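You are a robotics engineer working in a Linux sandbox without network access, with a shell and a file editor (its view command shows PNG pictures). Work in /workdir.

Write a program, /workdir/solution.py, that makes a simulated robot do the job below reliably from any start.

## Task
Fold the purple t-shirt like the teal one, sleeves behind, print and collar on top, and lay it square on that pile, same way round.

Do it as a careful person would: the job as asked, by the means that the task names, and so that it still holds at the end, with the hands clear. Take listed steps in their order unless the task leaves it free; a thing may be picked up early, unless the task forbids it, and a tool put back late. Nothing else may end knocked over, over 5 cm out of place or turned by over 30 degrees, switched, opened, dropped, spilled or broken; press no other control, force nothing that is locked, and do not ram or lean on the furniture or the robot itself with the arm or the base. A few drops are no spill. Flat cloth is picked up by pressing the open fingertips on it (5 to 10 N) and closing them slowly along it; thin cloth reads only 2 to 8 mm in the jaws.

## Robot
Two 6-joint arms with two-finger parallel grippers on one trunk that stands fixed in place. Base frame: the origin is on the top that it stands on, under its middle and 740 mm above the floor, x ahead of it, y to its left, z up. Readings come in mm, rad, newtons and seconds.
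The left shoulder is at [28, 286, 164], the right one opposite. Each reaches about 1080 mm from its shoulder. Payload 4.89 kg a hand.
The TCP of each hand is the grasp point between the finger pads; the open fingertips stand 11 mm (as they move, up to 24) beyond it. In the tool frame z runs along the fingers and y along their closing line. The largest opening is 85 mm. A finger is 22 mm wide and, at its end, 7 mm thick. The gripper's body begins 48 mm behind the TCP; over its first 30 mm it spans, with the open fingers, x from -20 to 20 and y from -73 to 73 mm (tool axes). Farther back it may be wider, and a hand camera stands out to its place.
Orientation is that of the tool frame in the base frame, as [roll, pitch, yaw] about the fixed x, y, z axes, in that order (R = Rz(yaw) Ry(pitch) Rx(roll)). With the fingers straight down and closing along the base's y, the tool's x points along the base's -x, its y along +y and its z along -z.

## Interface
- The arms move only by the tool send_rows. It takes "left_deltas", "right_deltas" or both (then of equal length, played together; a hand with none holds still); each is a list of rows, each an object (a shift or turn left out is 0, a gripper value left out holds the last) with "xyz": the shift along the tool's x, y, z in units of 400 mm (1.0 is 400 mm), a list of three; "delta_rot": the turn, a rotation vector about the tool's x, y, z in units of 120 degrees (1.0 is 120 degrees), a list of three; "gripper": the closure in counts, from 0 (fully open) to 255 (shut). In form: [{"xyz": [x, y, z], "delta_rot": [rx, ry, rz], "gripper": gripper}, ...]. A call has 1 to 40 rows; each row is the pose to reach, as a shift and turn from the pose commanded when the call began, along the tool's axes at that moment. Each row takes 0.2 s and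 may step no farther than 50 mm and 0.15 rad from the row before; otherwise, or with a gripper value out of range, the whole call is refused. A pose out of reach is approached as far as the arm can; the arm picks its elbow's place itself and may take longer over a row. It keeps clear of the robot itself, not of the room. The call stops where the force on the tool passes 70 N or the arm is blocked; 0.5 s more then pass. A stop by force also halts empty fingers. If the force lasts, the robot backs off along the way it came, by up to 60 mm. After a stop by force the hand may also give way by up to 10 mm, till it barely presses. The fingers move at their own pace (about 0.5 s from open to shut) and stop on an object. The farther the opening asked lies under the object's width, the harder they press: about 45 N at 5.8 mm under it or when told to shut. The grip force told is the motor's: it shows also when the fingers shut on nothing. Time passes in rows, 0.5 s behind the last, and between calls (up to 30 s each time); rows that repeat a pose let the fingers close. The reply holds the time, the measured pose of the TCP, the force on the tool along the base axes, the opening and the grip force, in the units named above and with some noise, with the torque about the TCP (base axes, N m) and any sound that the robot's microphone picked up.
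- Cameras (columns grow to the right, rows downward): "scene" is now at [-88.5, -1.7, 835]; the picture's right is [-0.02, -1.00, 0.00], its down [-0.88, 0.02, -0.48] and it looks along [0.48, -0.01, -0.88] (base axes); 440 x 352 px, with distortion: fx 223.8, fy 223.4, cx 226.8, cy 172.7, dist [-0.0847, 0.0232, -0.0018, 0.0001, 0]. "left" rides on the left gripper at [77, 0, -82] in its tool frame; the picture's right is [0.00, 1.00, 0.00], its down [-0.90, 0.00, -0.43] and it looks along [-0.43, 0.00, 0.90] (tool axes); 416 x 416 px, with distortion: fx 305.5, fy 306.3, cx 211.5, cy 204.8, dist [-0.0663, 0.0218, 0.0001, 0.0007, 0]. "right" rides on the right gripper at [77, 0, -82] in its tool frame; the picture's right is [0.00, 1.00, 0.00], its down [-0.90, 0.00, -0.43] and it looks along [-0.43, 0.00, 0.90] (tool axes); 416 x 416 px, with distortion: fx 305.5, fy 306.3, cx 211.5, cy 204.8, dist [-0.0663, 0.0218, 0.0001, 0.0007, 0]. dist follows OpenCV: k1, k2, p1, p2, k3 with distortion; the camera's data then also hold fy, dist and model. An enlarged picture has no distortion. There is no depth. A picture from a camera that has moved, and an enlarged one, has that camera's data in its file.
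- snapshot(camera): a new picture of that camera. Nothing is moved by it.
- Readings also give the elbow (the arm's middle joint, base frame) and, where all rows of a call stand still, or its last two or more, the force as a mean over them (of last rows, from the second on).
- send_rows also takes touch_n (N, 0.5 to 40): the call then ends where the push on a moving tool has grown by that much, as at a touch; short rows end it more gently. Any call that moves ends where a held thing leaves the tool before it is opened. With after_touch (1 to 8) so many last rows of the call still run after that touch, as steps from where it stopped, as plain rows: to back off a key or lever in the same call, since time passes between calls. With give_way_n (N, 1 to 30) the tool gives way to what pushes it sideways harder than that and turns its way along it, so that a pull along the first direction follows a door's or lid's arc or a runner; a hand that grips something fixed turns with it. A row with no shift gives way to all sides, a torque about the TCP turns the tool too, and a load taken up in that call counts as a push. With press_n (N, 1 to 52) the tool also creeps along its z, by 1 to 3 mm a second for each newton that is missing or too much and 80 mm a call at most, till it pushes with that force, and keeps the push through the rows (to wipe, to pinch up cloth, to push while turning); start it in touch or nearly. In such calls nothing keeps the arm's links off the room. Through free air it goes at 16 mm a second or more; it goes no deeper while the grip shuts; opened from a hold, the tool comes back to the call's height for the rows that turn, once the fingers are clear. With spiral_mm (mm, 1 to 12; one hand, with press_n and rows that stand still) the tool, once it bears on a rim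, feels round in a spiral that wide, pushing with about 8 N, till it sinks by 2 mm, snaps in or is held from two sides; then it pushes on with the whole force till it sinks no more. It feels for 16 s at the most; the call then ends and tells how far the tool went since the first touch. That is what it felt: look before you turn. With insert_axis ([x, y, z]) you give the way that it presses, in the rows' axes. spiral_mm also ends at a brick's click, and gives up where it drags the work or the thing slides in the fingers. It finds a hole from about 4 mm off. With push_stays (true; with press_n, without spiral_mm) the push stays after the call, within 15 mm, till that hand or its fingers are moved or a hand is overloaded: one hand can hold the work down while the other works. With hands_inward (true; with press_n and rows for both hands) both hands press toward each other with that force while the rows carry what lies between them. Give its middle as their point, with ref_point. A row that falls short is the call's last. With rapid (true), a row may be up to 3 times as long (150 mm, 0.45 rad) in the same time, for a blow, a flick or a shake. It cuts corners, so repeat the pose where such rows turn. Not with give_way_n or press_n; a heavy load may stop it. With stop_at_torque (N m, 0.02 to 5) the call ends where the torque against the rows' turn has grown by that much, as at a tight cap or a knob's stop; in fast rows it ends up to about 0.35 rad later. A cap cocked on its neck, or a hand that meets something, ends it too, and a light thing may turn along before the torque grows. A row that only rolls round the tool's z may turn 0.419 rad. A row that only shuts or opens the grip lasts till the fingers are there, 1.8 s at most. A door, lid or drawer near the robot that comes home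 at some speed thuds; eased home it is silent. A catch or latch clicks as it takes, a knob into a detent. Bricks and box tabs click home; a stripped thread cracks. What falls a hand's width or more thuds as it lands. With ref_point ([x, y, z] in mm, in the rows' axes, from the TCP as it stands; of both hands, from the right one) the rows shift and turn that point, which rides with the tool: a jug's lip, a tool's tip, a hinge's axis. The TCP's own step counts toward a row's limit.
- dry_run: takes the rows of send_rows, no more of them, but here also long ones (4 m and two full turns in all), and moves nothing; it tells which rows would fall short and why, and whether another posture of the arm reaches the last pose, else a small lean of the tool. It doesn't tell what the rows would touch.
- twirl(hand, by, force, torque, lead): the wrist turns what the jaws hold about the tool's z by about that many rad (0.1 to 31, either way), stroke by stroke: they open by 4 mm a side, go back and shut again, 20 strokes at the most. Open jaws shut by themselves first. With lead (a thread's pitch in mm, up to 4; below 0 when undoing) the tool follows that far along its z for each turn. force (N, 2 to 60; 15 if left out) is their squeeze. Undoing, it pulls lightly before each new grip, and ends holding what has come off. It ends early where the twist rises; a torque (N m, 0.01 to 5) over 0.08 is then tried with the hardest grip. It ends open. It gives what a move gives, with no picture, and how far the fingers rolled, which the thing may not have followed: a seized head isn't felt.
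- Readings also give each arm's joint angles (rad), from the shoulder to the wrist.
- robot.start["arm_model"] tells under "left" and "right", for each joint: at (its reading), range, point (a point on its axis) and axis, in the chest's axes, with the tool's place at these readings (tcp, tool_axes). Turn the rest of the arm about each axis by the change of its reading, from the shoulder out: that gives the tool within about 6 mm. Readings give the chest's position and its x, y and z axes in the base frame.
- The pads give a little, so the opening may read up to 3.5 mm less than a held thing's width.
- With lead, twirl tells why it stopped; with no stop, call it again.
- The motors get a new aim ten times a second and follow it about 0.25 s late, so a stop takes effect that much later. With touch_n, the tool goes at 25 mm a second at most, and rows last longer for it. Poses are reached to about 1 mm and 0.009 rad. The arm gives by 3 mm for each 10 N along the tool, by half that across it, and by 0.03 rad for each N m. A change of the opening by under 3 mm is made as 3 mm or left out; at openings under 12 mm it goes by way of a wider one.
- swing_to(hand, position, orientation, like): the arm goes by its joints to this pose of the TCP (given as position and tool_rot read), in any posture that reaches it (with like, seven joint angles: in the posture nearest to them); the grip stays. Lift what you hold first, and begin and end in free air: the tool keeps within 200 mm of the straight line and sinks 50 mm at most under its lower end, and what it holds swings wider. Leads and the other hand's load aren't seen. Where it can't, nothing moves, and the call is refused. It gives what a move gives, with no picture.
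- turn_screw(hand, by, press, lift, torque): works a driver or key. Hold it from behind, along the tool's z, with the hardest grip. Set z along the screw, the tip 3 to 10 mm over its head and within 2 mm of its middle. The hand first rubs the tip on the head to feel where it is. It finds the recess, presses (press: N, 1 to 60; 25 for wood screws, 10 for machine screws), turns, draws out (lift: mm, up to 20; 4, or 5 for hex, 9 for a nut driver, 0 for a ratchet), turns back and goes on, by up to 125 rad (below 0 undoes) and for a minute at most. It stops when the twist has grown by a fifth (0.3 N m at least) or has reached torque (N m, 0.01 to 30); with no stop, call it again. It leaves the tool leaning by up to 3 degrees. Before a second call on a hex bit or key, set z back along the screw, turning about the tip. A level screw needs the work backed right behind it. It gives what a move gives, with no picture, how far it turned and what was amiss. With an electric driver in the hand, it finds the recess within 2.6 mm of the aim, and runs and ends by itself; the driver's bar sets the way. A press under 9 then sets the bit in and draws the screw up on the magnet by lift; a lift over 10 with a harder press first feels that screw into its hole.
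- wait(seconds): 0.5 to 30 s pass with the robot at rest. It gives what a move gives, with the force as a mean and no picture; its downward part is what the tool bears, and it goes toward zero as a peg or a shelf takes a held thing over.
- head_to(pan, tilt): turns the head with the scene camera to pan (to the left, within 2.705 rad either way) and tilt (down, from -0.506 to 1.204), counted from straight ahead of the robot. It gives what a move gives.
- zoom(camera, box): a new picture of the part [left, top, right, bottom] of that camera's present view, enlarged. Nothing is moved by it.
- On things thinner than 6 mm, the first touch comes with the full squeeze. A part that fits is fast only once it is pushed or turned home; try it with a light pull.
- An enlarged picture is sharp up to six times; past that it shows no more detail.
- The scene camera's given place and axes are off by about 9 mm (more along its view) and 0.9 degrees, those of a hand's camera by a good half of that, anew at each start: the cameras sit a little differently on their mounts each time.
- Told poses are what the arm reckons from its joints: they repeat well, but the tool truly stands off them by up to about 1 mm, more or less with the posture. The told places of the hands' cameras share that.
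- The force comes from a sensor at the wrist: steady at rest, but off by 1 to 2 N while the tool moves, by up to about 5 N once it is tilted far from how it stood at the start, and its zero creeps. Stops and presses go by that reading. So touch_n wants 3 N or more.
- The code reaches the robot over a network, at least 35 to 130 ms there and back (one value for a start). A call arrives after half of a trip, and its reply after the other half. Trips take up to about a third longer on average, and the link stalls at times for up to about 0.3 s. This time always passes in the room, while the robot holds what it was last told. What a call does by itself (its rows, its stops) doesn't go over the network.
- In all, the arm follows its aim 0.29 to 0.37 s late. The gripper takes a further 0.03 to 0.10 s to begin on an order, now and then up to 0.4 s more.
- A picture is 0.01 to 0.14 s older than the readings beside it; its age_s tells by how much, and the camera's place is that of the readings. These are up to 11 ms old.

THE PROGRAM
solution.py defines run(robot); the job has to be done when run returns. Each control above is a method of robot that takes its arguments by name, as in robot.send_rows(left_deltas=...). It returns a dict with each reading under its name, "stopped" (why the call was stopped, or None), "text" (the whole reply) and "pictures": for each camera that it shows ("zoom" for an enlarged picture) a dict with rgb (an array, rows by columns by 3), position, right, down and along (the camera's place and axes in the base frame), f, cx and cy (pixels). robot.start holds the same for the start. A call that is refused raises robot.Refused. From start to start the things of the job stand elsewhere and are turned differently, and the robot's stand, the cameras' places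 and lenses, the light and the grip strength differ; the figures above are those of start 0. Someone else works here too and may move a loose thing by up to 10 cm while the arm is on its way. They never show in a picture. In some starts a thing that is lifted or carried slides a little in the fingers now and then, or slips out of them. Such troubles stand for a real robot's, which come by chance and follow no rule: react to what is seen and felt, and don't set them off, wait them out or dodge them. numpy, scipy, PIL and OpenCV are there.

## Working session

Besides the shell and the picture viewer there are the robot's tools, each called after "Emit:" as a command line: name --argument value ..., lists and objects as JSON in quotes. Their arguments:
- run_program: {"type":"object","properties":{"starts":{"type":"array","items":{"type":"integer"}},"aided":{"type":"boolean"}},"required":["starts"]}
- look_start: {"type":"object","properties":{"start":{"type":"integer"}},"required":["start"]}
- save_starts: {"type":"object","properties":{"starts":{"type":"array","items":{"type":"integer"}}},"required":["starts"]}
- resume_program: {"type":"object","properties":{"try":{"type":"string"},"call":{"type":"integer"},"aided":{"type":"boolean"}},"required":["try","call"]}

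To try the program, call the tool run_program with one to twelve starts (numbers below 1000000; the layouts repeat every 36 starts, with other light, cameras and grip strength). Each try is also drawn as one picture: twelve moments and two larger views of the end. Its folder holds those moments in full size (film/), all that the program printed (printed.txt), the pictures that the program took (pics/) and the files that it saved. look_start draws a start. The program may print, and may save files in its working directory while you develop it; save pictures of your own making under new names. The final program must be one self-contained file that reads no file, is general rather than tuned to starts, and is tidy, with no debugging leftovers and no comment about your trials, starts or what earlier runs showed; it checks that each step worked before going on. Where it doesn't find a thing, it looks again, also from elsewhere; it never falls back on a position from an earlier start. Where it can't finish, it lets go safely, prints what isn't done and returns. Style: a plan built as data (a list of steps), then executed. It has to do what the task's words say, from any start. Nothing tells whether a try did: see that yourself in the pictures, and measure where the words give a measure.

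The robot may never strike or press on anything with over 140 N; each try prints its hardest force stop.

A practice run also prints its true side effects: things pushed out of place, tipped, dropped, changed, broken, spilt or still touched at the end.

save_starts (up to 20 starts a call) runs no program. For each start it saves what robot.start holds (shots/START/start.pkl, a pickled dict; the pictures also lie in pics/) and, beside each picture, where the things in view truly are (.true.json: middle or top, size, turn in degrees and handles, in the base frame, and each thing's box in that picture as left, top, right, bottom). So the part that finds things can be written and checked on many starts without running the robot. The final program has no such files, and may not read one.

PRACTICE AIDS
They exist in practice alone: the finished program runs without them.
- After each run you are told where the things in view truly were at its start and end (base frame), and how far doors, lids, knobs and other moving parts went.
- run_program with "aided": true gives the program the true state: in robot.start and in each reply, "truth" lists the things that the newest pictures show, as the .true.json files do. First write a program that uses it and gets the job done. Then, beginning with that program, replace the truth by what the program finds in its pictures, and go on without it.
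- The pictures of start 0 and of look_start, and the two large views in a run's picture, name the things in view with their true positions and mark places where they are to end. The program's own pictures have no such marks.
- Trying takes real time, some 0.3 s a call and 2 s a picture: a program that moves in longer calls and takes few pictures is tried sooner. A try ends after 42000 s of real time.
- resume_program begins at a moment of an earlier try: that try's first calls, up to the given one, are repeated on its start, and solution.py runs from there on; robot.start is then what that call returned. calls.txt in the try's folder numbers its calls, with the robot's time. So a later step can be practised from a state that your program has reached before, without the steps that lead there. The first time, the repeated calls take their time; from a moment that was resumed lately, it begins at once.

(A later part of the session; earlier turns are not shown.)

```bash
cd /workdir && cat src/p/5_steps.py | sed -n 1,290p
```

```text
# ---------------------------------------------------------------- the steps

SIDE_GAP = 66     # from the packet's middle line to each hand
STRIP_CREEP = 15  # how far the shirt slides after its hem when that is lifted
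STOP_SHORT = 15   # how far from their goal the hands stop on the pile, for a look at the packet

# The choices that a hand has, with their costs: its tilt at the end of a fold, its first and last tilt
# over the pile, and how far it swings aside there.
FOLDING_TILTS = {0.5: 0, 0.25: 0.5, 0.0: 1}
STACKING_TILTS = {(0.6, 0.6): 0, (0.9, 0.6): 0.1, (1.2, 0.6): 0.4, (0.3, 0.3): 0.5, (0.0, 0.0): 1}
STACKING_SWINGS = {0.0: 0, 0.45: 0.675, 0.9: 1.35}
# The hands that may carry the packet, with their gaps from its middle line.
STACKING_HANDS = {HANDS: (SIDE_GAP, 42), ("left",): (0,), ("right",): (0,)}


class Job:
    """What is known of the table, and the steps that work on it."""

    def __init__(self, robot):
        self.rig = Rig(robot)
        self.edge = self.pile = self.site = None
        self.side = {}       # for each hand, the sign of the site's u on its side
        self.holder = None   # the hand that the shirt hangs from
        self.spin = 0.0      # how far that hand is turned
        self.sleeves = {}    # where each hand finds its sleeve, as far as that is known
        self.bad_lays = 0    # how often in a row the shirt was laid out with no flat hem
        self.lie = None      # the bearing from the hem to the collar, as the shirt was last laid
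        self.outline = self.hem = self.body = None
        self.tries = 0       # how often the present step has failed

    # ---- looking

    def look_at_pile(self):
        view = self.rig.look(vec(-130, -560), vec(self.edge, 560))
        rough = Outline(view, view.colour("teal"), PILE_TOP, "teal shirt")
        pile = find_pile(self.rig.look(rough.cells.min(0) - 50, rough.cells.max(0) + 50))
        if abs(pile.width - PILE_WIDTH) > 12 or abs(pile.length - PILE_LENGTH) > 12:
            raise Trouble("the teal shirt is partly hidden")
        return pile

    def follow_pile(self):
        """Takes note of where the pile is now, if all of it can be seen."""
        with suppress(Trouble):
            self.pile = self.look_at_pile()

    def look_at_shirt(self, height=CLOTH_TOP):
        """Clears the view and finds the shirt's outline."""
        self.rig.park()
        view = self.rig.look(vec(0, -520), vec(self.edge + 40, 520))
        rough = Outline(view, view.colour("purple"), height, "purple shirt")
        view = self.rig.look(rough.cells.min(0) - 30, rough.cells.max(0) + 30)
        self.outline = Outline(view, view.colour("purple"), height, "purple shirt")
        return self.outline

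    def look_from_hand(self, hand, height):
        view = self.rig.hand_view(hand)
        return Outline(view, view.colour("purple"), height, "purple shirt")

    def look_down_on_pile(self):
        """The shirt's outline on the pile, from right above it."""
        rig, above = self.rig, at(self.pile.frame.origin, 400)
        hand = "left" if above[1] > 0 else "right"
        for shift in (vec(70, 0), vec(150, -60 * SIDE[hand])):
            waypoint = {hand: (above + shift, aim(0, QUARTER + 0.3)), OTHER[hand]: ASIDE[OTHER[hand]]}
            if not rig.hindrances(waypoint):
                rig.move(waypoint, opening=FULL_OPENING, rest=1)
                return self.look_from_hand(hand, PILE_TOP + 15)
        return self.look_at_shirt(PILE_TOP + 20)

    def calibrate(self):
        """Finds how the scene camera sits on its mount, by showing it the fingertips."""
        rig = self.rig
        rig.robot.head_to(pan=0.0, tilt=HEAD_TILT)
        rig.head = rig.robot.snapshot(camera="scene")["pictures"]["scene"]
        sightings = []
        for x, y, heading in ((430, 200, QUARTER), (220, 130, 2.2)):
            rig.move({hand: (vec(x, y * SIDE[hand], 170 + 30 * self.tries), aim(-heading * SIDE[hand], 0.8))
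                      for hand in HANDS}, opening=0, rest=1)
            for hand in HANDS:
                position, rotation = rig.measured(hand)
                picture = rig.zoom(box_corners(position - 70, position + 70))
                pixel, match = find_fingertips(picture, position, rotation)
                if match > 0.6:
                    sightings.append((picture, position, pixel))
        if len(sightings) < 3:
            raise Trouble("the scene camera does not show the fingertips")
        rig.error = mount_error(sightings)

    def survey(self):
        """Finds the table's edge and the pile. An arm that hides the pile is parked farther aside."""
        rig = self.rig
        for aside in ([], ["left"], ["right"]):
            rig.parking = {hand: (ASIDE if hand in aside else PARKED)[hand] for hand in HANDS}
            rig.park()
            self.edge = find_table_edge(rig.look(vec(240, -300), vec(770, 300)))
            with suppress(Trouble):
                self.pile = self.look_at_pile()
                break
        else:
            raise Trouble("the teal shirt is not in full view")
        self.site = choose_site(self.edge, self.pile)
        self.side = {hand: SIDE[hand] * int(np.sign(self.site.u[1])) for hand in HANDS}
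        self.holder = min(HANDS, key=self.side.get)

    # ---- spreading the shirt

    def hanging_pose(self, hand, spin=0.0):
        return vec(min(370, self.edge - 110), 60 * SIDE[hand], 620), aim(SIDE[hand] * (spin - 0.35))

    def watching_pose(self, hand, heading):
        """The free hand's pose for looking at the hanging shirt's lower end."""
        heading *= -SIDE[hand]
        camera = self.hanging_pose(OTHER[hand])[0] - 330 * toward(heading) - 330 * UP
        return camera - aim(heading, 0.55).apply(HAND_CAMERA), aim(heading, 0.55)

    def survey_corners(self):
        """The lying shirt's corners, seen from the head and from a hand, the likeliest cuff first."""
        rig, hand = self.rig, self.holder
        outline = self.look_at_shirt(3)
        sightings = [find_corners(outline)]
        x, y, _ = outline.middle
        for shift in (50, -50):
            above = vec(np.clip(x - 23, 170, 500), np.clip(y + shift * SIDE[hand], -200, 200), 370)
            poses = {hand: (above, aim(0)), OTHER[hand]: ASIDE[OTHER[hand]]}
            with suppress(Trouble):
                rig.move(poses, opening=FULL_OPENING, rest=1)
                sightings.append(find_corners(self.look_from_hand(hand, 3)))
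        corners, cuff = rank_corners(sightings), self.sleeves.get(hand)
        if cuff is None:
            return corners
        return sorted(corners, key=lambda c: length(c.point - cuff) - 100 * begins_cuff(c, corners))

    def find_grips(self):
        """Places to pick the shirt up by, the best first, as (point, closing direction).

        A shirt that stays doubled up, because each corner holds both halves, is lifted by its middle.
        """
        grips = []
        for corner in self.survey_corners():
            point = corner.point + 38 * corner.edge + (6 + 4 * self.tries) * corner.inward
            if off_pile(self.pile, point) > 0:
                point = self.off_the_pile(point, corner.inward, 33)
            grips.append((point, bearing(corner.inward)))
        grips.insert(0 if self.bad_lays % 5 == 4 else len(grips), (self.outline.innermost(), QUARTER))
        return [(at(point, 3 if off_pile(self.pile, point) > 0 else PILE_TOP + 15), closing)
                for point, closing in grips
                if point[0] < self.edge - 20 and not -20 < off_pile(self.pile, point) < 33]

    def hang_up(self):
        """Lifts the shirt by one place, so that it hangs free."""
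        rig, hand = self.rig, self.holder
        for point, closing in self.find_grips():
            with suppress(OutOfReach):
                lifting = [(point, LEVEL), (at(point, 220), LEVEL)]
                hold = pick_up(rig, lambda *_: lifting, {None: 0}, closing, 45, [hand])
                break
        else:
            raise Trouble("the hand cannot get at the shirt")
        self.sleeves = {}
        rig.move(hold.waypoints()[3], {hand: self.hanging_pose(hand)})

    def find_sleeve_end(self, place, outward):
        """A grip at the outer end of the cloth that lies free on the table by that place."""
        cells = self.outline.cells
        free = (cells[:, 0] < self.edge - 20) & (off_pile(self.pile, cells) > 33)
        cells = cells[free & (np.linalg.norm(cells - place, axis=1) < 70)]
        if len(cells) < 400:
            raise OutOfReach("a sleeve does not lie free")
        out = cells @ outward
        return at(cells[out > out.max() - 28].mean(0), CLOTH_TOP)

    def lift_by_sleeves(self, places, turn):
        """Takes both sleeves off the table, the fingers turned that far, and stretches the shirt."""
        self.look_at_shirt()
        way = places["left"] - places["right"]
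        grips = {hand: self.find_sleeve_end(places[hand], SIDE[hand] * unit(way)) for hand in HANDS}
        centre = vec(self.hanging_pose("left")[0][0], self.laying_frame().origin[1], 460)
        half = vec(0, min(length(grips["left"] - grips["right"]), 360) / 2)

        def route(hand, _):
            return [(grips[hand], LEVEL), (at(grips[hand], 120), LEVEL), (centre + SIDE[hand] * half, LEVEL)]

        hold = pick_up(self.rig, route, {None: 0}, bearing(way) + turn, 45)
        self.sleeves, self.spin = {}, 0.0
        hold.advance(rest=3)
        self.rig.tauten({hand: SIDE[hand] * (vec(0, 240) - half) for hand in HANDS})

    def lift_shirt(self):
        """By both sleeves at once, if it is known where they lie; that is tried only once."""
        if len(self.sleeves) == 2:
            places, self.sleeves = self.sleeves, {self.holder: self.sleeves[self.holder]}
            for turn in (0.0, QUARTER):
                with suppress(OutOfReach):
                    return self.lift_by_sleeves(places, turn)
        return self.hang_up()

    def look_round(self, spin):
        """Spins the hanging shirt and gives the free hand's sights of it from three sides."""
        rig, holder, taker = self.rig, self.holder, OTHER[self.holder]
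        self.spin = np.clip(spin, -3.1, 2.7)
        sights = []
        for heading in (1.6, 2.05, 2.5):
            poses = {holder: self.hanging_pose(holder, self.spin), taker: self.watching_pose(taker, heading)}
            rig.move(poses, rest=1 if sights else 9)
            sights.append(sight_hanging(rig.hand_view(taker), rig.position(holder) - 350 * UP, 200, 250))
        return sights

    def face_print(self):
        """Spins the shirt till its print, or else the closed side of its folds, faces the free hand."""
        glimpses = {}
        for spin in (0.0, -3.0, -1.5, 1.5):
            sights = self.look_round(spin)
            areas = [sight.print_area for sight in sights]
            if max(areas) > 0 and not facing_print(sights):
                sights = self.look_round(spin + 0.7 * np.sign(areas[0] - areas[2]))
            if facing_print(sights):
                return facing_print(sights)
            glimpses[spin] = sum(areas)
        return self.look_round(wrap(max(glimpses, key=glimpses.get) + np.pi))

    def take_lowest(self, sights):
        """The free hand takes the lowest corner that it has seen. Whether it got it."""
        rig, hand = self.rig, OTHER[self.holder]
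        grip, tip = rig.position(self.holder), triangulate(sights)
        if length(at(tip - grip, 0)) > 130 or tip[2] < 50:
            return False
        heading = -SIDE[hand] * np.clip(-SIDE[hand] * bearing(grip - tip), 1.6, 2.35)
        rotation = aim(heading, np.interp(tip[2], (70, 140), (0.85, 0.55)))
        rig.move({hand: (tip + 25 * UP - 90 * toward(heading), rotation)}, opening=76, rest=1)
        with suppress(Trouble):
            tip = triangulate(sights + 2 * [sight_hanging(rig.hand_view(hand), tip + 10 * UP, 30, 50)])
        rig.move({hand: (tip + 25 * UP, rotation)}, step=35)
        with suppress(Trouble):
            rig.shut([hand], [0])
            return True
        rig.move({hand: (tip + 25 * UP - 120 * toward(heading), rotation)}, opening=FULL_OPENING, rest=8)
        return False

    def take_sleeves(self):
        """Takes the lowest corner under the print: the other sleeve, if the shirt hangs by one."""
        if self.rig.holding == set(HANDS):
            return
        sights = self.face_print()
        for _ in range(4):
            if self.take_lowest(sights):
                return
            sights = self.look_round(self.spin - np.copysign(0.5, self.spin))
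        raise Trouble("the free hand did not get the lowest corner")

    def laying_frame(self):
        """Where the hem is to come down, clear of the pile: a frame from its middle, away from the collar."""
        away = self.site.v[0] > 0
        hem = vec(min(self.edge - 42, 470) if away else np.clip(self.edge - 320, 270, 330),
                  np.clip(self.site.point(0, 200)[1], -70, 70))
        to_pile = vec(0, np.sign(self.pile.frame.origin[1]))
        flank = BODY_WIDTH / 2 * to_pile - 80 * self.site.v
        return Frame(self.off_the_pile(hem + flank, -to_pile, 0) - flank, 0.0 if away else np.pi)

    def lay_out(self):
        """Stretches the shirt between its sleeves and lays it out so that its hem lies flat."""
        rig, holder, taker = self.rig, self.holder, OTHER[self.holder]
        frame = self.laying_frame()
        span = length(rig.position(holder) - rig.position(taker)) - 5
        nearest = 175 + max(abs(frame.origin[1]) - 70, 0)
        rotations = {holder: self.hanging_pose(holder, np.clip(self.spin, -2.1, 2.0))[1],
                     taker: aim(-SIDE[taker] * QUARTER, 1.4)}
        laying = []
        for ahead, height in trailing_curve(CUFF_TO_HEM, 70):
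            centre = frame.point(0, ahead - 290, FINGERTIPS + max(height, 55))
            centre[0] = max(centre[0], nearest)
            half = frame.u * (span if height > 120 else min(span, 390)) / 2
            laying.append({hand: (centre + self.side[hand] * half, rotations[hand]) for hand in HANDS})
        middle = (rig.position(holder) + rig.position(taker)) / 2
        start = (laying[0][holder][0] + laying[0][taker][0]) / 2
        levelling, droop = [], QUARTER * (rig.position(holder)[2] > rig.position(taker)[2] + 100)
        for share in (1 / 3, 2 / 3):
            way = self.side[taker] * frame.u * np.cos((1 - share) * droop) - UP * np.sin((1 - share) * droop)
            centre, half = middle + share * (start - middle), 0.45 * span * way
            turning = between(taker, rig.pose[taker], (centre + half, rotations[taker]), share)[1]
            levelling.append({holder: (centre - half, rotations[holder]), taker: (centre + half, turning)})
        rig.move(*levelling, laying[0], rest=3)
        rig.move(*laying[1:], step=40)
        rig.release(dict.fromkeys(HANDS, 20 * UP), 50)
        self.lie, self.sleeves = frame.angle + np.pi, {hand: at(rig.position(hand), 0) for hand in HANDS}

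    def find_trailing_sleeve(self):
        """If a hand held a corner of the hem, the sleeve that it missed trails where the hem should be.

        If the print shows beside it, the hands have to swap sleeves.
```

```bash
cd /workdir && cat src/p/5_steps.py | sed -n 290,560p
```

```text
        If the print shows beside it, the hands have to swap sleeves.
        """
        rim = self.outline.rim
        trail = self.laying_frame().local(rim)[1]
        tip = rim[trail > trail.max() - 10].mean(0)
        nearer = min(HANDS, key=lambda hand: length(self.sleeves[hand] - tip))
        self.holder = OTHER[nearer] if shows_print(self.outline) else nearer
        self.sleeves[self.holder] = tip
        if self.holder != nearer or trail.max() < -110 or self.bad_lays % 5 == 4:
            del self.sleeves[OTHER[self.holder]]

    def check_hem(self):
        """A hem that was already laid on the site may have a curled corner."""
        outline, on_site = self.look_at_shirt(), toward(self.lie) @ self.site.v > 0
        try:
            self.hem, self.bad_lays = find_hem(outline, self.lie, slack=20 * on_site), 0
        except Trouble:
            self.bad_lays += 1
            if self.sleeves and not on_site:
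                self.find_trailing_sleeve()
            raise

    def lay_face_down(self):
        """Lifts the shirt by the corners of its hem and lays it on the site.

        That turns it over if it lay the other way round, and else only lays it afresh.
        """
        self.follow_pile()
        site = self.site = choose_site(self.edge, self.pile)
        frame, corners = self.hem
        way = int(np.sign(frame.v @ site.v))
        grips = {}
        for hand, side in self.side.items():
            inward = -way * side * frame.u
            point = at(corners[way * side], 4) + (6 + 2 * way + 4 * self.tries) * frame.v + 14 * inward
            grips[hand] = self.off_the_pile(point, inward, 24)
        gap = length(grips["left"] - grips["right"]) + 8
        turn = wrap(site.angle - bearing(way * frame.v))
        lifting = site.local(frame.origin)[1] + np.array((70, 200, 330) if way > 0 else (-50, -90, -60))
        room = np.inf if site.v[0] > 0 else BODY_LENGTH + 20
        curve = list(zip(lifting, (170, 330, 460)))
        curve += [(min(22 + ahead, room), 8 + height)
                  for ahead, height in trailing_curve(BODY_LENGTH - 26, 60)]

        def route(hand, tilt):
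            u = self.side[hand] * gap / 2
            return [(grips[hand], LEVEL)] + [
                (site.point(u, v, z), tipped(-site.v, tilt * max(z - 170, 0) / 290, turn)) for v, z in curve]

        hold = pick_up(self.rig, route, {0.0: 0, 0.4: 0.2, 0.7: 0.6}, frame.angle, 36)
        self.sleeves = {}
        hold.advance(4, rest=3)
        hold.advance(step=40)
        hold.slip_off(32)
        self.lie, self.sleeves = site.angle, {hand: site.point(205 * self.side[hand], 285) for hand in HANDS}

    def check_face(self):
        """A print that runs over the table's edge shows as a bite out of the chest."""
        outline = self.look_at_shirt()
        chest = np.array([self.site.point(u, v) for u in range(-40, 41, 4) for v in range(260, 340, 4)])
        bitten = ~outline.covers(chest) & (chest[:, 0] < self.edge - 10)
        if shows_print(outline) or bitten.sum() > 20:
            self.sleeves = {OTHER[self.holder]: self.sleeves[self.holder]}
            self.holder = OTHER[self.holder]
            raise Trouble("the shirt lies face up, so the hands have to swap sleeves")

    def check_spread(self):
        """Sleeves that were drawn over the table's edge may lie turned back; they fold in all the same."""
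        outline = self.look_at_shirt()
        body = self.body = find_body(outline, self.site.angle, 200)
        if np.abs(body.edges[1] - body.edges[-1] - BODY_WIDTH).max() > 26 + 4 * self.tries:
            raise Trouble("the shirt does not lie spread out")
        reaches = [side * find_cuff(outline, body.frame, side, self.edge)[0] for side in (1, -1)]
        if min(reaches) < 166 - 8 * self.tries and self.overhang() < 45:
            raise Trouble("a sleeve is curled up")

    # ---- folding

    def overhang(self):
        """How far the collar hangs over the table's edge."""
        return self.body.frame.point(0, BODY_LENGTH)[0] - self.edge

    def off_the_pile(self, point, way, room):
        """The point, moved along way till the fingers have that much room beside the pile."""
        for _ in range(10):
            if off_pile(self.pile, point) < room:
                point = point + 4 * way
        return point

    def fold_side(self, hand, height, bias):
        """Folds the side by that hand onto the back, by the cuff and the hem's corner.

        The first fold tugs the shoulders along; bias moves the sleeve's crease out to make up for that.
        """
        side, frame = self.side[hand], self.body.frame
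        self.follow_pile()

        def mirrored(u, v, crease, shift, z):
            start = self.off_the_pile(frame.point(u - 5 * side * self.tries, v, 4), -side * frame.u, 45)
            return start, frame.point(2 * side * crease - frame.local(start)[0], v + shift, z)

        u, v = find_cuff(self.outline, frame, side, self.edge)
        overhang = np.clip((self.overhang() - 20) / 100, 0, 1)
        crease = PACKET_WIDTH / 2 + 0.13 * (side * u - 193) + bias + (bias - 9) * overhang
        sleeve = mirrored(u, v, crease, -8, height)
        hem = frame.local(self.body.corners[side])[1]
        styles = {(tilt, inset): cost + (inset - 15) / 15
                  for tilt, cost in FOLDING_TILTS.items() for inset in (15, 45)}

        def route(which, style):
            tilt, inset = style
            corner = mirrored(side * (BODY_WIDTH / 2 - 13), hem + inset, 89, 0, 10)
            near, far = sorted((corner, sleeve), key=lambda fold: fold[0][0])
            return fold_track(*(near if which == hand else far), tilt)

        hold = pick_up(self.rig, route, styles, frame.angle + QUARTER, 32)
        self.sleeves = {}
        hold.advance()
        hold.slip_off(24)

    def fold_left(self):
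        self.fold_side("left", height=14, bias=3)

    def check_left(self):
        side, outline = self.side["left"], self.look_at_shirt()
        body = self.body = find_body(outline, self.site.angle, 200, folded=[side])
        widths = body.edges[1] - body.edges[-1]
        if widths.min() < 210 or (side * body.frame.local(outline.rim)[0]).max() > 125:
            raise Trouble("the left side is not folded in")

    def fold_right(self):
        self.fold_side("right", height=22, bias=-4)

    def check_strip(self):
        outline = self.look_at_shirt(8)
        body = self.body = find_body(outline, self.site.angle, 250, folded=[1, -1])
        widths = body.edges[1] - body.edges[-1]
        if widths.min() < 135 or np.ptp(body.frame.local(outline.rim)[0]) > PACKET_WIDTH + 35:
            raise Trouble("the sides are not folded in")

    def fold_hem(self):
        """Folds the hem up over the shoulders, first drawing them onto the table if they overhang."""
        rig, frame = self.rig, self.body.frame
        drag = self.overhang() + 20 if self.overhang() > -5 else 0
        seen = min(frame.local(self.outline.rim)[1].max(), BODY_LENGTH + 15)
        middle, collar = 0, BODY_LENGTH - drag if drag else seen - STRIP_CREEP
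        top = 80 + 1.15 * drag
        styles = {(tilt, 10 + 4 * self.tries + more): cost + more / 25
                  for tilt, cost in FOLDING_TILTS.items() for more in (0, 10, 22)}

        def route(hand, style):
            tilt, inside = style
            u, end = self.side[hand] * SIDE_GAP, collar - 45 + inside
            start = frame.point(u, frame.local(self.body.corners[self.side[hand]])[1] + inside, 7)
            if not drag:
                return fold_track(start, frame.point(u, end, 20), tilt)
            curve = [(inside + 15, top / 2, 0), (inside + 5, top, 0), (end - 230, max(0.85 * top, 150), 0),
                     (end - 130, 140, 0), (end - 60, 85, 0), (end - 20, 45, 0.6), (end, 20, 1)]
            return [(start, LEVEL)] + [(frame.point(u + middle, v, z), tipped(frame.v, share * tilt))
                                       for v, z, share in curve]

        hold = pick_up(rig, route, styles, frame.angle, 40)
        if drag:
            hold.advance(5, step=36, rest=1)
            middle, collar = self.sight_shoulders(frame, collar)
        hold.advance()
        hold.slip_off(24)

    def sight_shoulders(self, frame, expected):
        """The u of the shoulders' middle and the v of the collar, as the hands' cameras see them."""
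        rims = {}
        for hand in HANDS:
            with suppress(Trouble):
                rims[self.side[hand]] = frame.local(self.look_from_hand(hand, CLOTH_TOP).rim)
        collar = max((v[np.abs(u) < 75].max(initial=0) for u, v in rims.values()), default=expected)
        collar = np.clip(collar, expected - 75, expected + 60)
        flanks = [side * (side * u[np.abs(v - collar + 55) < 20]).max(initial=0)
                  for side, (u, v) in rims.items()]
        both_seen = len(flanks) == 2 and abs(np.ptp(flanks) - PACKET_WIDTH) < 45
        return np.clip(np.mean(flanks), -25, 25) if both_seen else 0, collar

    def check_packet(self):
        outline = self.look_at_shirt(12)
        _, width, depth = outline.box(self.site.angle)
        if abs(width - PACKET_WIDTH - 3) > 26 + 3 * self.tries or abs(depth - PACKET_LENGTH) > 40:
            raise Trouble("the shirt is not folded to the size of the pile")
        if shows_print(outline):
            raise Trouble("the print is not on the underside")

    def sight_last_pull(self):
        """How far the packet is still to be drawn. A long one shares its excess between its two ends."""
        frame = self.pile.frame
        view = self.rig.look(frame.origin - vec(170, 170), frame.origin + vec(170, 170, PACKET_TOP))
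        with suppress(Trouble):
            outline = Outline(view, view.colour("purple"), PACKET_TOP, "purple shirt")
            design = outline.GRID[outline.lift(print_mask(view, frame.origin))]
            if len(design) * outline.CELL ** 2 > 0.75 * PRINT_AREA:
                excess = frame.local(design.mean(0))[1] + PRINT_LOW - STOP_SHORT
                return np.clip(STOP_SHORT + 0.55 * excess, 0, STOP_SHORT + 8)
        return STOP_SHORT

    def stack(self):
        """Lifts the packet by its fold and lays it on the pile, which turns the print up."""
        frame, slope = find_packet(self.outline, self.site.angle)
        hanging, pull = PACKET_LENGTH - 25, STOP_SHORT
        curve = [(hanging + 30, hanging + 50)] + trailing_curve(hanging, 25)[1:]

        def route(hand, style):
            """Where the fold is askew, the hands keep the packet's middle line straight."""
            gap, swing, first_tilt, last_tilt = style
            pile, u = self.pile.frame, self.side[hand] * gap
            lifting = (11 + slope * u, 12), (50, 130 - slope * u), (110, hanging + 115 - slope * u)
            track = [(frame.point(u, v, z), LEVEL) for v, z in lifting]
            for ahead, height in curve + [(-pull, 0)]:
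                share = min(height / hanging, 1)
                tilt = last_tilt + share * (first_tilt - last_tilt)
                v = PACKET_LENGTH / 2 - hanging + STOP_SHORT + ahead - 20 * (tilt - last_tilt)
                along = slope * (pile.v - share * (pile.v + UP)) - pile.u
                aside = -np.sign(pile.origin[1]) * swing * min(share / 0.3, 1)
                track.append((pile.point(0, v, PILE_TOP + 12 + height) + u * along,
                              tipped(toward(pile.angle + np.pi + aside), tilt,
                                     wrap(pile.angle + np.pi - frame.angle) + aside)))
            return track

        for hands, gaps in STACKING_HANDS.items():
            styles = {(gap, swing, *tilts):
                      STACKING_TILTS[tilts] + (SIDE_GAP - gap) / 12 + STACKING_SWINGS[swing]
                      for tilts, gap, swing in itertools.product(STACKING_TILTS, gaps, STACKING_SWINGS)}
            with suppress(OutOfReach):
                hold = pick_up(self.rig, route, styles, frame.angle, 46, hands, stiffness=7)
                break
        else:
            raise Trouble("the hands cannot take the packet to the pile")
        hold.advance(2, rest=1)
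        self.follow_pile()
        hold.advance(1, step=40, rest=3)
        hold.advance(len(curve) - 1, step=30)
        pull = self.sight_last_pull()
        hold.advance(step=15)
        hold.slip_off(28)

    def check_pile(self):
        """What seems amiss from the head may be a trick of the slanting view, so a hand looks again."""
        try:
            check_neat(self.look_at_shirt(PILE_TOP + 20), self.pile, self.tries)
        except Trouble:
            check_neat(self.look_down_on_pile(), self.pile, self.tries)

    def let_go(self):
        """Lays down whatever shut hands may hold, over the table, and leaves them open and clear of it."""
        rig = self.rig
        hands = [hand for hand in HANDS if hand in rig.holding or (self.site and rig.width(hand) < EMPTY)]
        if hands:
            middle = np.mean([rig.position(hand) for hand in hands], axis=0)
            if middle[2] > 70:
                with suppress(Trouble):
                    shift = at(self.site.point(0, 260) - middle, 0)
                    rig.move({hand: (rig.position(hand) + shift, None) for hand in hands})
                with suppress(Trouble):
                    rig.move({hand: (at(rig.position(hand), 100), None) for hand in hands})
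        low = [hand for hand in HANDS if hand in hands or rig.position(hand)[2] < 160]
        if low:
            rig.release(dict.fromkeys(low, 20 * UP), 40)
```

```bash
cd /workdir && cat src/p/1_find.py src/p/2_shape.py
```

```text
# ---------------------------------------------------------------- things on the table

Pile = namedtuple("Pile", "frame width length")  # the frame's v points to the collar


def grid(xs, ys, z=0.0):
    return np.stack(np.broadcast_arrays(xs[:, None], ys[None, :], float(z)), -1)


class Outline:
    """The largest piece of a level plane that a mask in a picture covers."""

    CELL = 1.5
    GRID = grid(np.arange(-150, 780, CELL), np.arange(-560, 620, CELL))

    def __init__(self, view, mask, height, name):
        self.view, self.height = view, height
        self.mask = largest(morph(self.lift(mask), cv2.MORPH_OPEN, 1))
        self.cells = self.GRID[self.mask]
        self.area = len(self.cells) * self.CELL ** 2
        if self.area < 8000:
            raise Trouble(f"the {name} is not in sight")
        rims, _ = cv2.findContours(self.mask.astype(np.uint8), cv2.RETR_EXTERNAL, cv2.CHAIN_APPROX_NONE)
        rim = max(rims, key=len)[:, 0]
        self.rim = self.GRID[rim[:, 1], rim[:, 0]]
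        self.middle = self.cells.mean(0)

    def lift(self, image, height=None):
        """A mask of the picture, carried over to the plane or to another height."""
        return self.view.sample(image, self.GRID + (height or self.height) * UP) > 0.5

    def covers(self, points):
        index = ((np.asarray(points) - self.GRID[0, 0]) / self.CELL).round().astype(int)
        rows, columns = self.mask.shape
        return self.mask[index[..., 0].clip(0, rows - 1), index[..., 1].clip(0, columns - 1)]

    def innermost(self):
        """The place that is farthest from the rim."""
        return self.cells[ndimage.distance_transform_edt(self.mask)[self.mask].argmax()]

    def box(self, angle):
        """The tightest box around it, as (frame, width, length), with v within 45 degrees of angle."""
        (x, y), _, turn = cv2.minAreaRect(self.rim[:, :2].astype(np.float32))
        frame = Frame(vec(x, y), angle + wrap(4 * (np.radians(turn) - angle)) / 4)
        u, v = frame.local(self.rim)
        return frame, np.ptp(u), np.ptp(v)


def pale_mask(view, place):
    """Pale patches amid the purple shirt, which is at about that place."""
    scale = view.scale(place)
    cloth = largest(morph(view.colour("purple"), cv2.MORPH_OPEN, 1)) & view.colour("purple")
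    red, _, brightness = view.tints()
    weight = cv2.GaussianBlur(cloth.astype(np.float32), (0, 0), 15 * scale)
    around = cv2.GaussianBlur(cloth * brightness, (0, 0), 15 * scale) / np.maximum(weight, 1e-3)
    return morph(cloth, cv2.MORPH_CLOSE, 20 * scale) & ~cloth & (brightness > around + 0.5) & (red < 0.3)


def print_mask(view, place):
    """The print on the purple shirt: the largest cluster of pale patches."""
    pale, scale = pale_mask(view, place), view.scale(place)
    design = pale & largest(morph(pale, cv2.MORPH_DILATE, 5 * scale))
    return design & (design.sum() > 250 * scale ** 2)


def shows_print(outline):
    inside = outline.lift(pale_mask(outline.view, outline.middle)) & morph(outline.mask, cv2.MORPH_ERODE, 8)
    return inside.sum() * outline.CELL ** 2 > 600


def find_table_edge(view):
    """The x of the table's far edge: the sharpest change of colour that runs right across."""
    xs = np.arange(250.0, 760.0, 2.0)
    points = grid(xs, np.arange(-280.0, 281.0, 4.0))
    clothes = view.colour("purple") | view.colour("teal") | view.colour("yellow")
    hidden = morph(view.sample(clothes, points) > 0.5, cv2.MORPH_DILATE, 6)
    colours = np.stack([view.sample(tint, points) for tint in view.tints()], -1) * (4, 4, 1)
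    change = ndimage.gaussian_filter(colours, (2, 2, 0), order=(1, 0, 0)) * ~hidden[..., None]
    strength = np.linalg.norm(np.median(change, axis=1), axis=1)
    if strength.max() < 0.012:
        raise Trouble("the table's far edge is not in sight")
    return xs[strength.argmax()]


def find_pile(view):
    """The teal shirt. The yellow bud of its print points to the collar."""
    teal = Outline(view, view.colour("teal"), PILE_TOP - 8, "teal shirt")
    design = morph(teal.mask, cv2.MORPH_ERODE, 10) & ~teal.lift(view.colour("teal"))
    if design.sum() < 300:
        raise Trouble("the teal shirt's print is not in sight")
    points = teal.GRID[design]
    blue = view.sample(view.tints()[1], teal.GRID + teal.height * UP)[design]
    bud = points[blue <= np.percentile(blue, 5)]
    return Pile(*teal.box(bearing(np.median(bud, axis=0) - points.mean(0))))


Corner = namedtuple("Corner", "point edge inward score")
Edge = namedtuple("Edge", "first_way way first_wobble wobble")


def follow_edge(offsets):
    """How the rim runs on from a point, over its first 22 mm and over 60."""
    distances = np.linalg.norm(offsets, axis=1)
    stretches = [offsets[:np.argmax(distances > reach) + 1] for reach in (22, 60)]
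    ways = [unit(stretch[-1]) for stretch in stretches]
    wobbles = [np.abs(np.cross(stretch, way)[:, 2]).max() for stretch, way in zip(stretches, ways)]
    return Edge(*ways, *wobbles)


def find_corners(outline):
    """The outline's square corners, the cleanest first. Cuffs and hems have such corners.

    Each comes with the way along its straighter edge and the way from that edge into the cloth.
    """
    rim = outline.rim[::2]
    fits = []
    for index, point in enumerate(rim):
        onward = np.roll(rim, -index, axis=0) - point
        edges = follow_edge(onward), follow_edge(np.roll(onward[::-1], 1, axis=0))
        long, short = sorted(edges, key=lambda edge: edge.wobble)
        angle = np.arccos(np.clip(long.first_way @ short.first_way, -1, 1))
        if angle < 2.3 and outline.covers(point + 8 * unit(long.first_way + short.first_way)):
            inward = np.cross(UP, long.way)
            fits.append(Corner(point, long.way, inward * np.sign(inward @ short.first_way),
                               long.wobble + short.first_wobble + 8 * abs(angle - QUARTER)))
    corners = []
    for fit in sorted(fits, key=lambda corner: corner.score):
        if all(length(fit.point - corner.point) > 35 for corner in corners):
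            corners.append(fit)
    return corners


def begins_cuff(corner, corners):
    """Whether the corner's edge leads to another corner at the length of a cuff."""
    ways = [other.point - corner.point for other in corners]
    return any(abs(length(way) - CUFF_LENGTH) < 20 and unit(way) @ corner.edge > 0.93 for way in ways)


def rank_corners(sightings):
    """The first sighting's corners, the cleanest in all of them first. A raised one seems to shift."""
    ranked = []
    for corner in sightings[0]:
        same = [other for other in itertools.chain(*sightings) if length(other.point - corner.point) < 17]
        score = sum(min(other.score - 14, 0) for other in same)
        ranked.append(min(same, key=lambda other: other.score)._replace(point=corner.point, score=score))
    return sorted(ranked, key=lambda corner: corner.score)


Body = namedtuple("Body", "frame corners edges")


def rim_span(outline, frame, stations):
    """The lowest and highest u of the outline at each of these v."""
    u, v = frame.local(outline.rim)
    near = np.abs(v - np.asarray(stations)[:, None]) < 4
    if not near.any(axis=1).all():
        raise Trouble("the shirt does not lie spread out")
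    return np.where(near, u, np.inf).min(axis=1), np.where(near, u, -np.inf).max(axis=1)


def hem_corners(outline, angle, rearward=1.5):
    """A frame from the middle of the outline's rear end, and that end's corners at +u and at -u.

    A corner is far out and, rearward times as much, far back. An end that points away from the
    camera seems to lie farther out, by its raised edge.
    """
    frame = Frame(outline.middle, angle)
    inward = 6 * frame.v * (frame.v[0] < 0)
    for _ in range(2):
        u, v = frame.local(outline.rim)
        corners = {side: outline.rim[np.argmax(side * u - rearward * v)] + inward for side in (1, -1)}
        if length(corners[1] - corners[-1]) < PACKET_WIDTH / 2:
            raise Trouble("the shirt has no straight end")
        frame = Frame((corners[1] + corners[-1]) / 2, bearing(corners[1] - corners[-1]) - QUARTER)
    return frame, corners


def find_hem(outline, angle, slack):
    """As hem_corners, for an end that is as long, as straight and as square as the hem."""
    for rearward in (1.5, 4):
        frame, corners = hem_corners(outline, angle, rearward)
        width = length(corners[1] - corners[-1])
        across = Frame(frame.origin, frame.angle - QUARTER)
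        stations = [v for v in np.arange(-120.0, 121.0, 20.0) if not behind_post(across.point(0, v))]
        bulge = np.abs(rim_span(outline, across, stations)[0]).max()
        flare = np.ptp(rim_span(outline, frame, [15.0])) - width
        if abs(width - BODY_WIDTH + 10) <= 36 + slack and bulge <= 28 and flare <= 33 + slack:
            return frame, corners
    raise Trouble("the hem does not lie flat")


def behind_post(point):
    return point[0] < 2 * POST_RADIUS and abs(point[1]) < 35


def find_body(outline, angle, reach, folded=()):
    """The lower body of a shirt that runs roughly along angle from its hem, for at least reach.

    The frame starts at the hem, on the middle line. The sides in folded are folded in.
    """
    frame, corners = hem_corners(outline, angle)
    stations = np.arange(40.0, reach, 10.0)
    edges = dict(zip((-1, 1), rim_span(outline, frame, stations)))
    middles = np.mean([edges[side] - side * (PACKET_WIDTH if side in folded else BODY_WIDTH) / 2
                       for side in edges], axis=0)
    slope, offset = np.polyfit(stations, middles, 1)
    frame = Frame(frame.point(offset, 0), frame.angle + np.arctan(slope))
    return Body(frame, corners, dict(zip((-1, 1), rim_span(outline, frame, stations))))


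def find_cuff(outline, frame, side, table_edge):
    """The u and v of a place on the table just inside the cuff on that side, however the sleeve lies.

    For a sleeve that hangs over the table's edge, it is a place by the armpit.
    """
    u, v = frame.local(outline.cells)
    on_table = outline.cells[:, 0] < table_edge
    out = np.where((v > 225) & (v < 390) & on_table, side * u, 0)
    sleeve = out > max(BODY_WIDTH / 2 + 4, out.max() - 45)
    if sleeve.sum() < 60:
        if frame.point(side * 230, 295)[0] < table_edge:
            raise Trouble("a sleeve is hidden under the shirt")
        flank = on_table & (side * u > BODY_WIDTH / 2 - 30)
        return side * (BODY_WIDTH / 2 - 13), v[flank].max(initial=225) - 20
    middle = min(v[sleeve].mean() - 5, v[sleeve].max() - 14)
    return side * (out[np.abs(v - middle) < 8].max() - 12), middle


def find_packet(outline, angle):
    """A frame along the packet's middle line from its folded end, and the slope of that end in it."""
    frame = Frame(outline.middle, angle)
    u, v = frame.local(outline.rim)
    fold = (np.abs(u) < 65) & (v < 0)
    if fold.sum() < 20:
        raise Trouble("the shirt has no folded end")
    slope, offset = np.polyfit(u[fold], v[fold], 1)
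    end = Frame(frame.point(0, offset), angle - np.arctan(slope))
    stations = np.arange(25.0, 180.0, 10.0)
    slope, offset = np.polyfit(stations, np.mean(rim_span(outline, end, stations), axis=0), 1)
    return Frame(end.point(offset, 0), end.angle + np.arctan(slope)), slope


def check_neat(outline, pile, leniency):
    """Checks that the outline is that of a square packet on the pile, with its print in the middle."""
    u, v = pile.frame.local(outline.rim)
    edges = np.array([(u.max(), v.max()), (-u.min(), -v.min())])
    if np.abs(edges - (PACKET_WIDTH / 2, PACKET_LENGTH / 2)).max() > 27 + 4 * leniency:
        raise Trouble("the shirt does not lie square on the pile")
    frame, width, depth = outline.box(pile.frame.angle)
    if outline.area < (0.835 - 0.02 * leniency) * width * depth:
        raise Trouble("the shirt is not folded square")
    design = outline.lift(print_mask(outline.view, outline.middle), PACKET_TOP)
    if not (design.any() and shows_print(outline)):
        raise Trouble("the print does not show on top")
    if np.abs(frame.local(outline.GRID[design].mean(0) + PRINT_LOW * frame.v)).max() > 21 + 5 * leniency:
        raise Trouble("the print is not in the middle")


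# ---------------------------------------------------------------- the hanging shirt

Sight = namedtuple("Sight", "origin lowest print_area")


def sight_hanging(view, centre, half_width, half_height):
    """The cloth's lowest corner and its print, as seen on an upright plane through centre."""
    across = unit(np.cross(UP, centre - view.origin))
    plane = (centre + np.arange(-half_height, half_height, 1.5)[:, None, None] * UP
             + np.arange(-half_width, half_width, 1.5)[None, :, None] * across)
    cloth = largest(morph(view.sample(view.colour("purple"), plane) > 0.5, cv2.MORPH_OPEN, 2))
    if not cloth.any():
        raise Trouble("the hanging shirt is not in sight")
    points = plane[cloth]
    corner = points[(np.linalg.norm(points - points[0], axis=1) < 45) & (points[:, 2] < points[0, 2] + 25)]
    design = view.sample(print_mask(view, centre), plane) > 0.5
    return Sight(view.origin, at(corner.mean(0), points[0, 2]), design.sum() * 1.5 ** 2)


def facing_print(sights):
    """The sights that show the print, if it faces them and is not just glimpsed in a fold."""
    showing = [sight for sight in sights if sight.print_area > 700]
    return showing if len(showing) > 1 and max(sight.print_area for sight in sights) > 1600 else []


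def triangulate(sights):
    """Where the lines of sight to the lowest corner meet."""
    rays = [unit(sight.lowest - sight.origin) for sight in sights]
    across = [1.004 * np.eye(3) - np.outer(ray, ray) for ray in rays]
    return np.linalg.solve(sum(across), sum(matrix @ sight.lowest for matrix, sight in zip(across, sights)))
```

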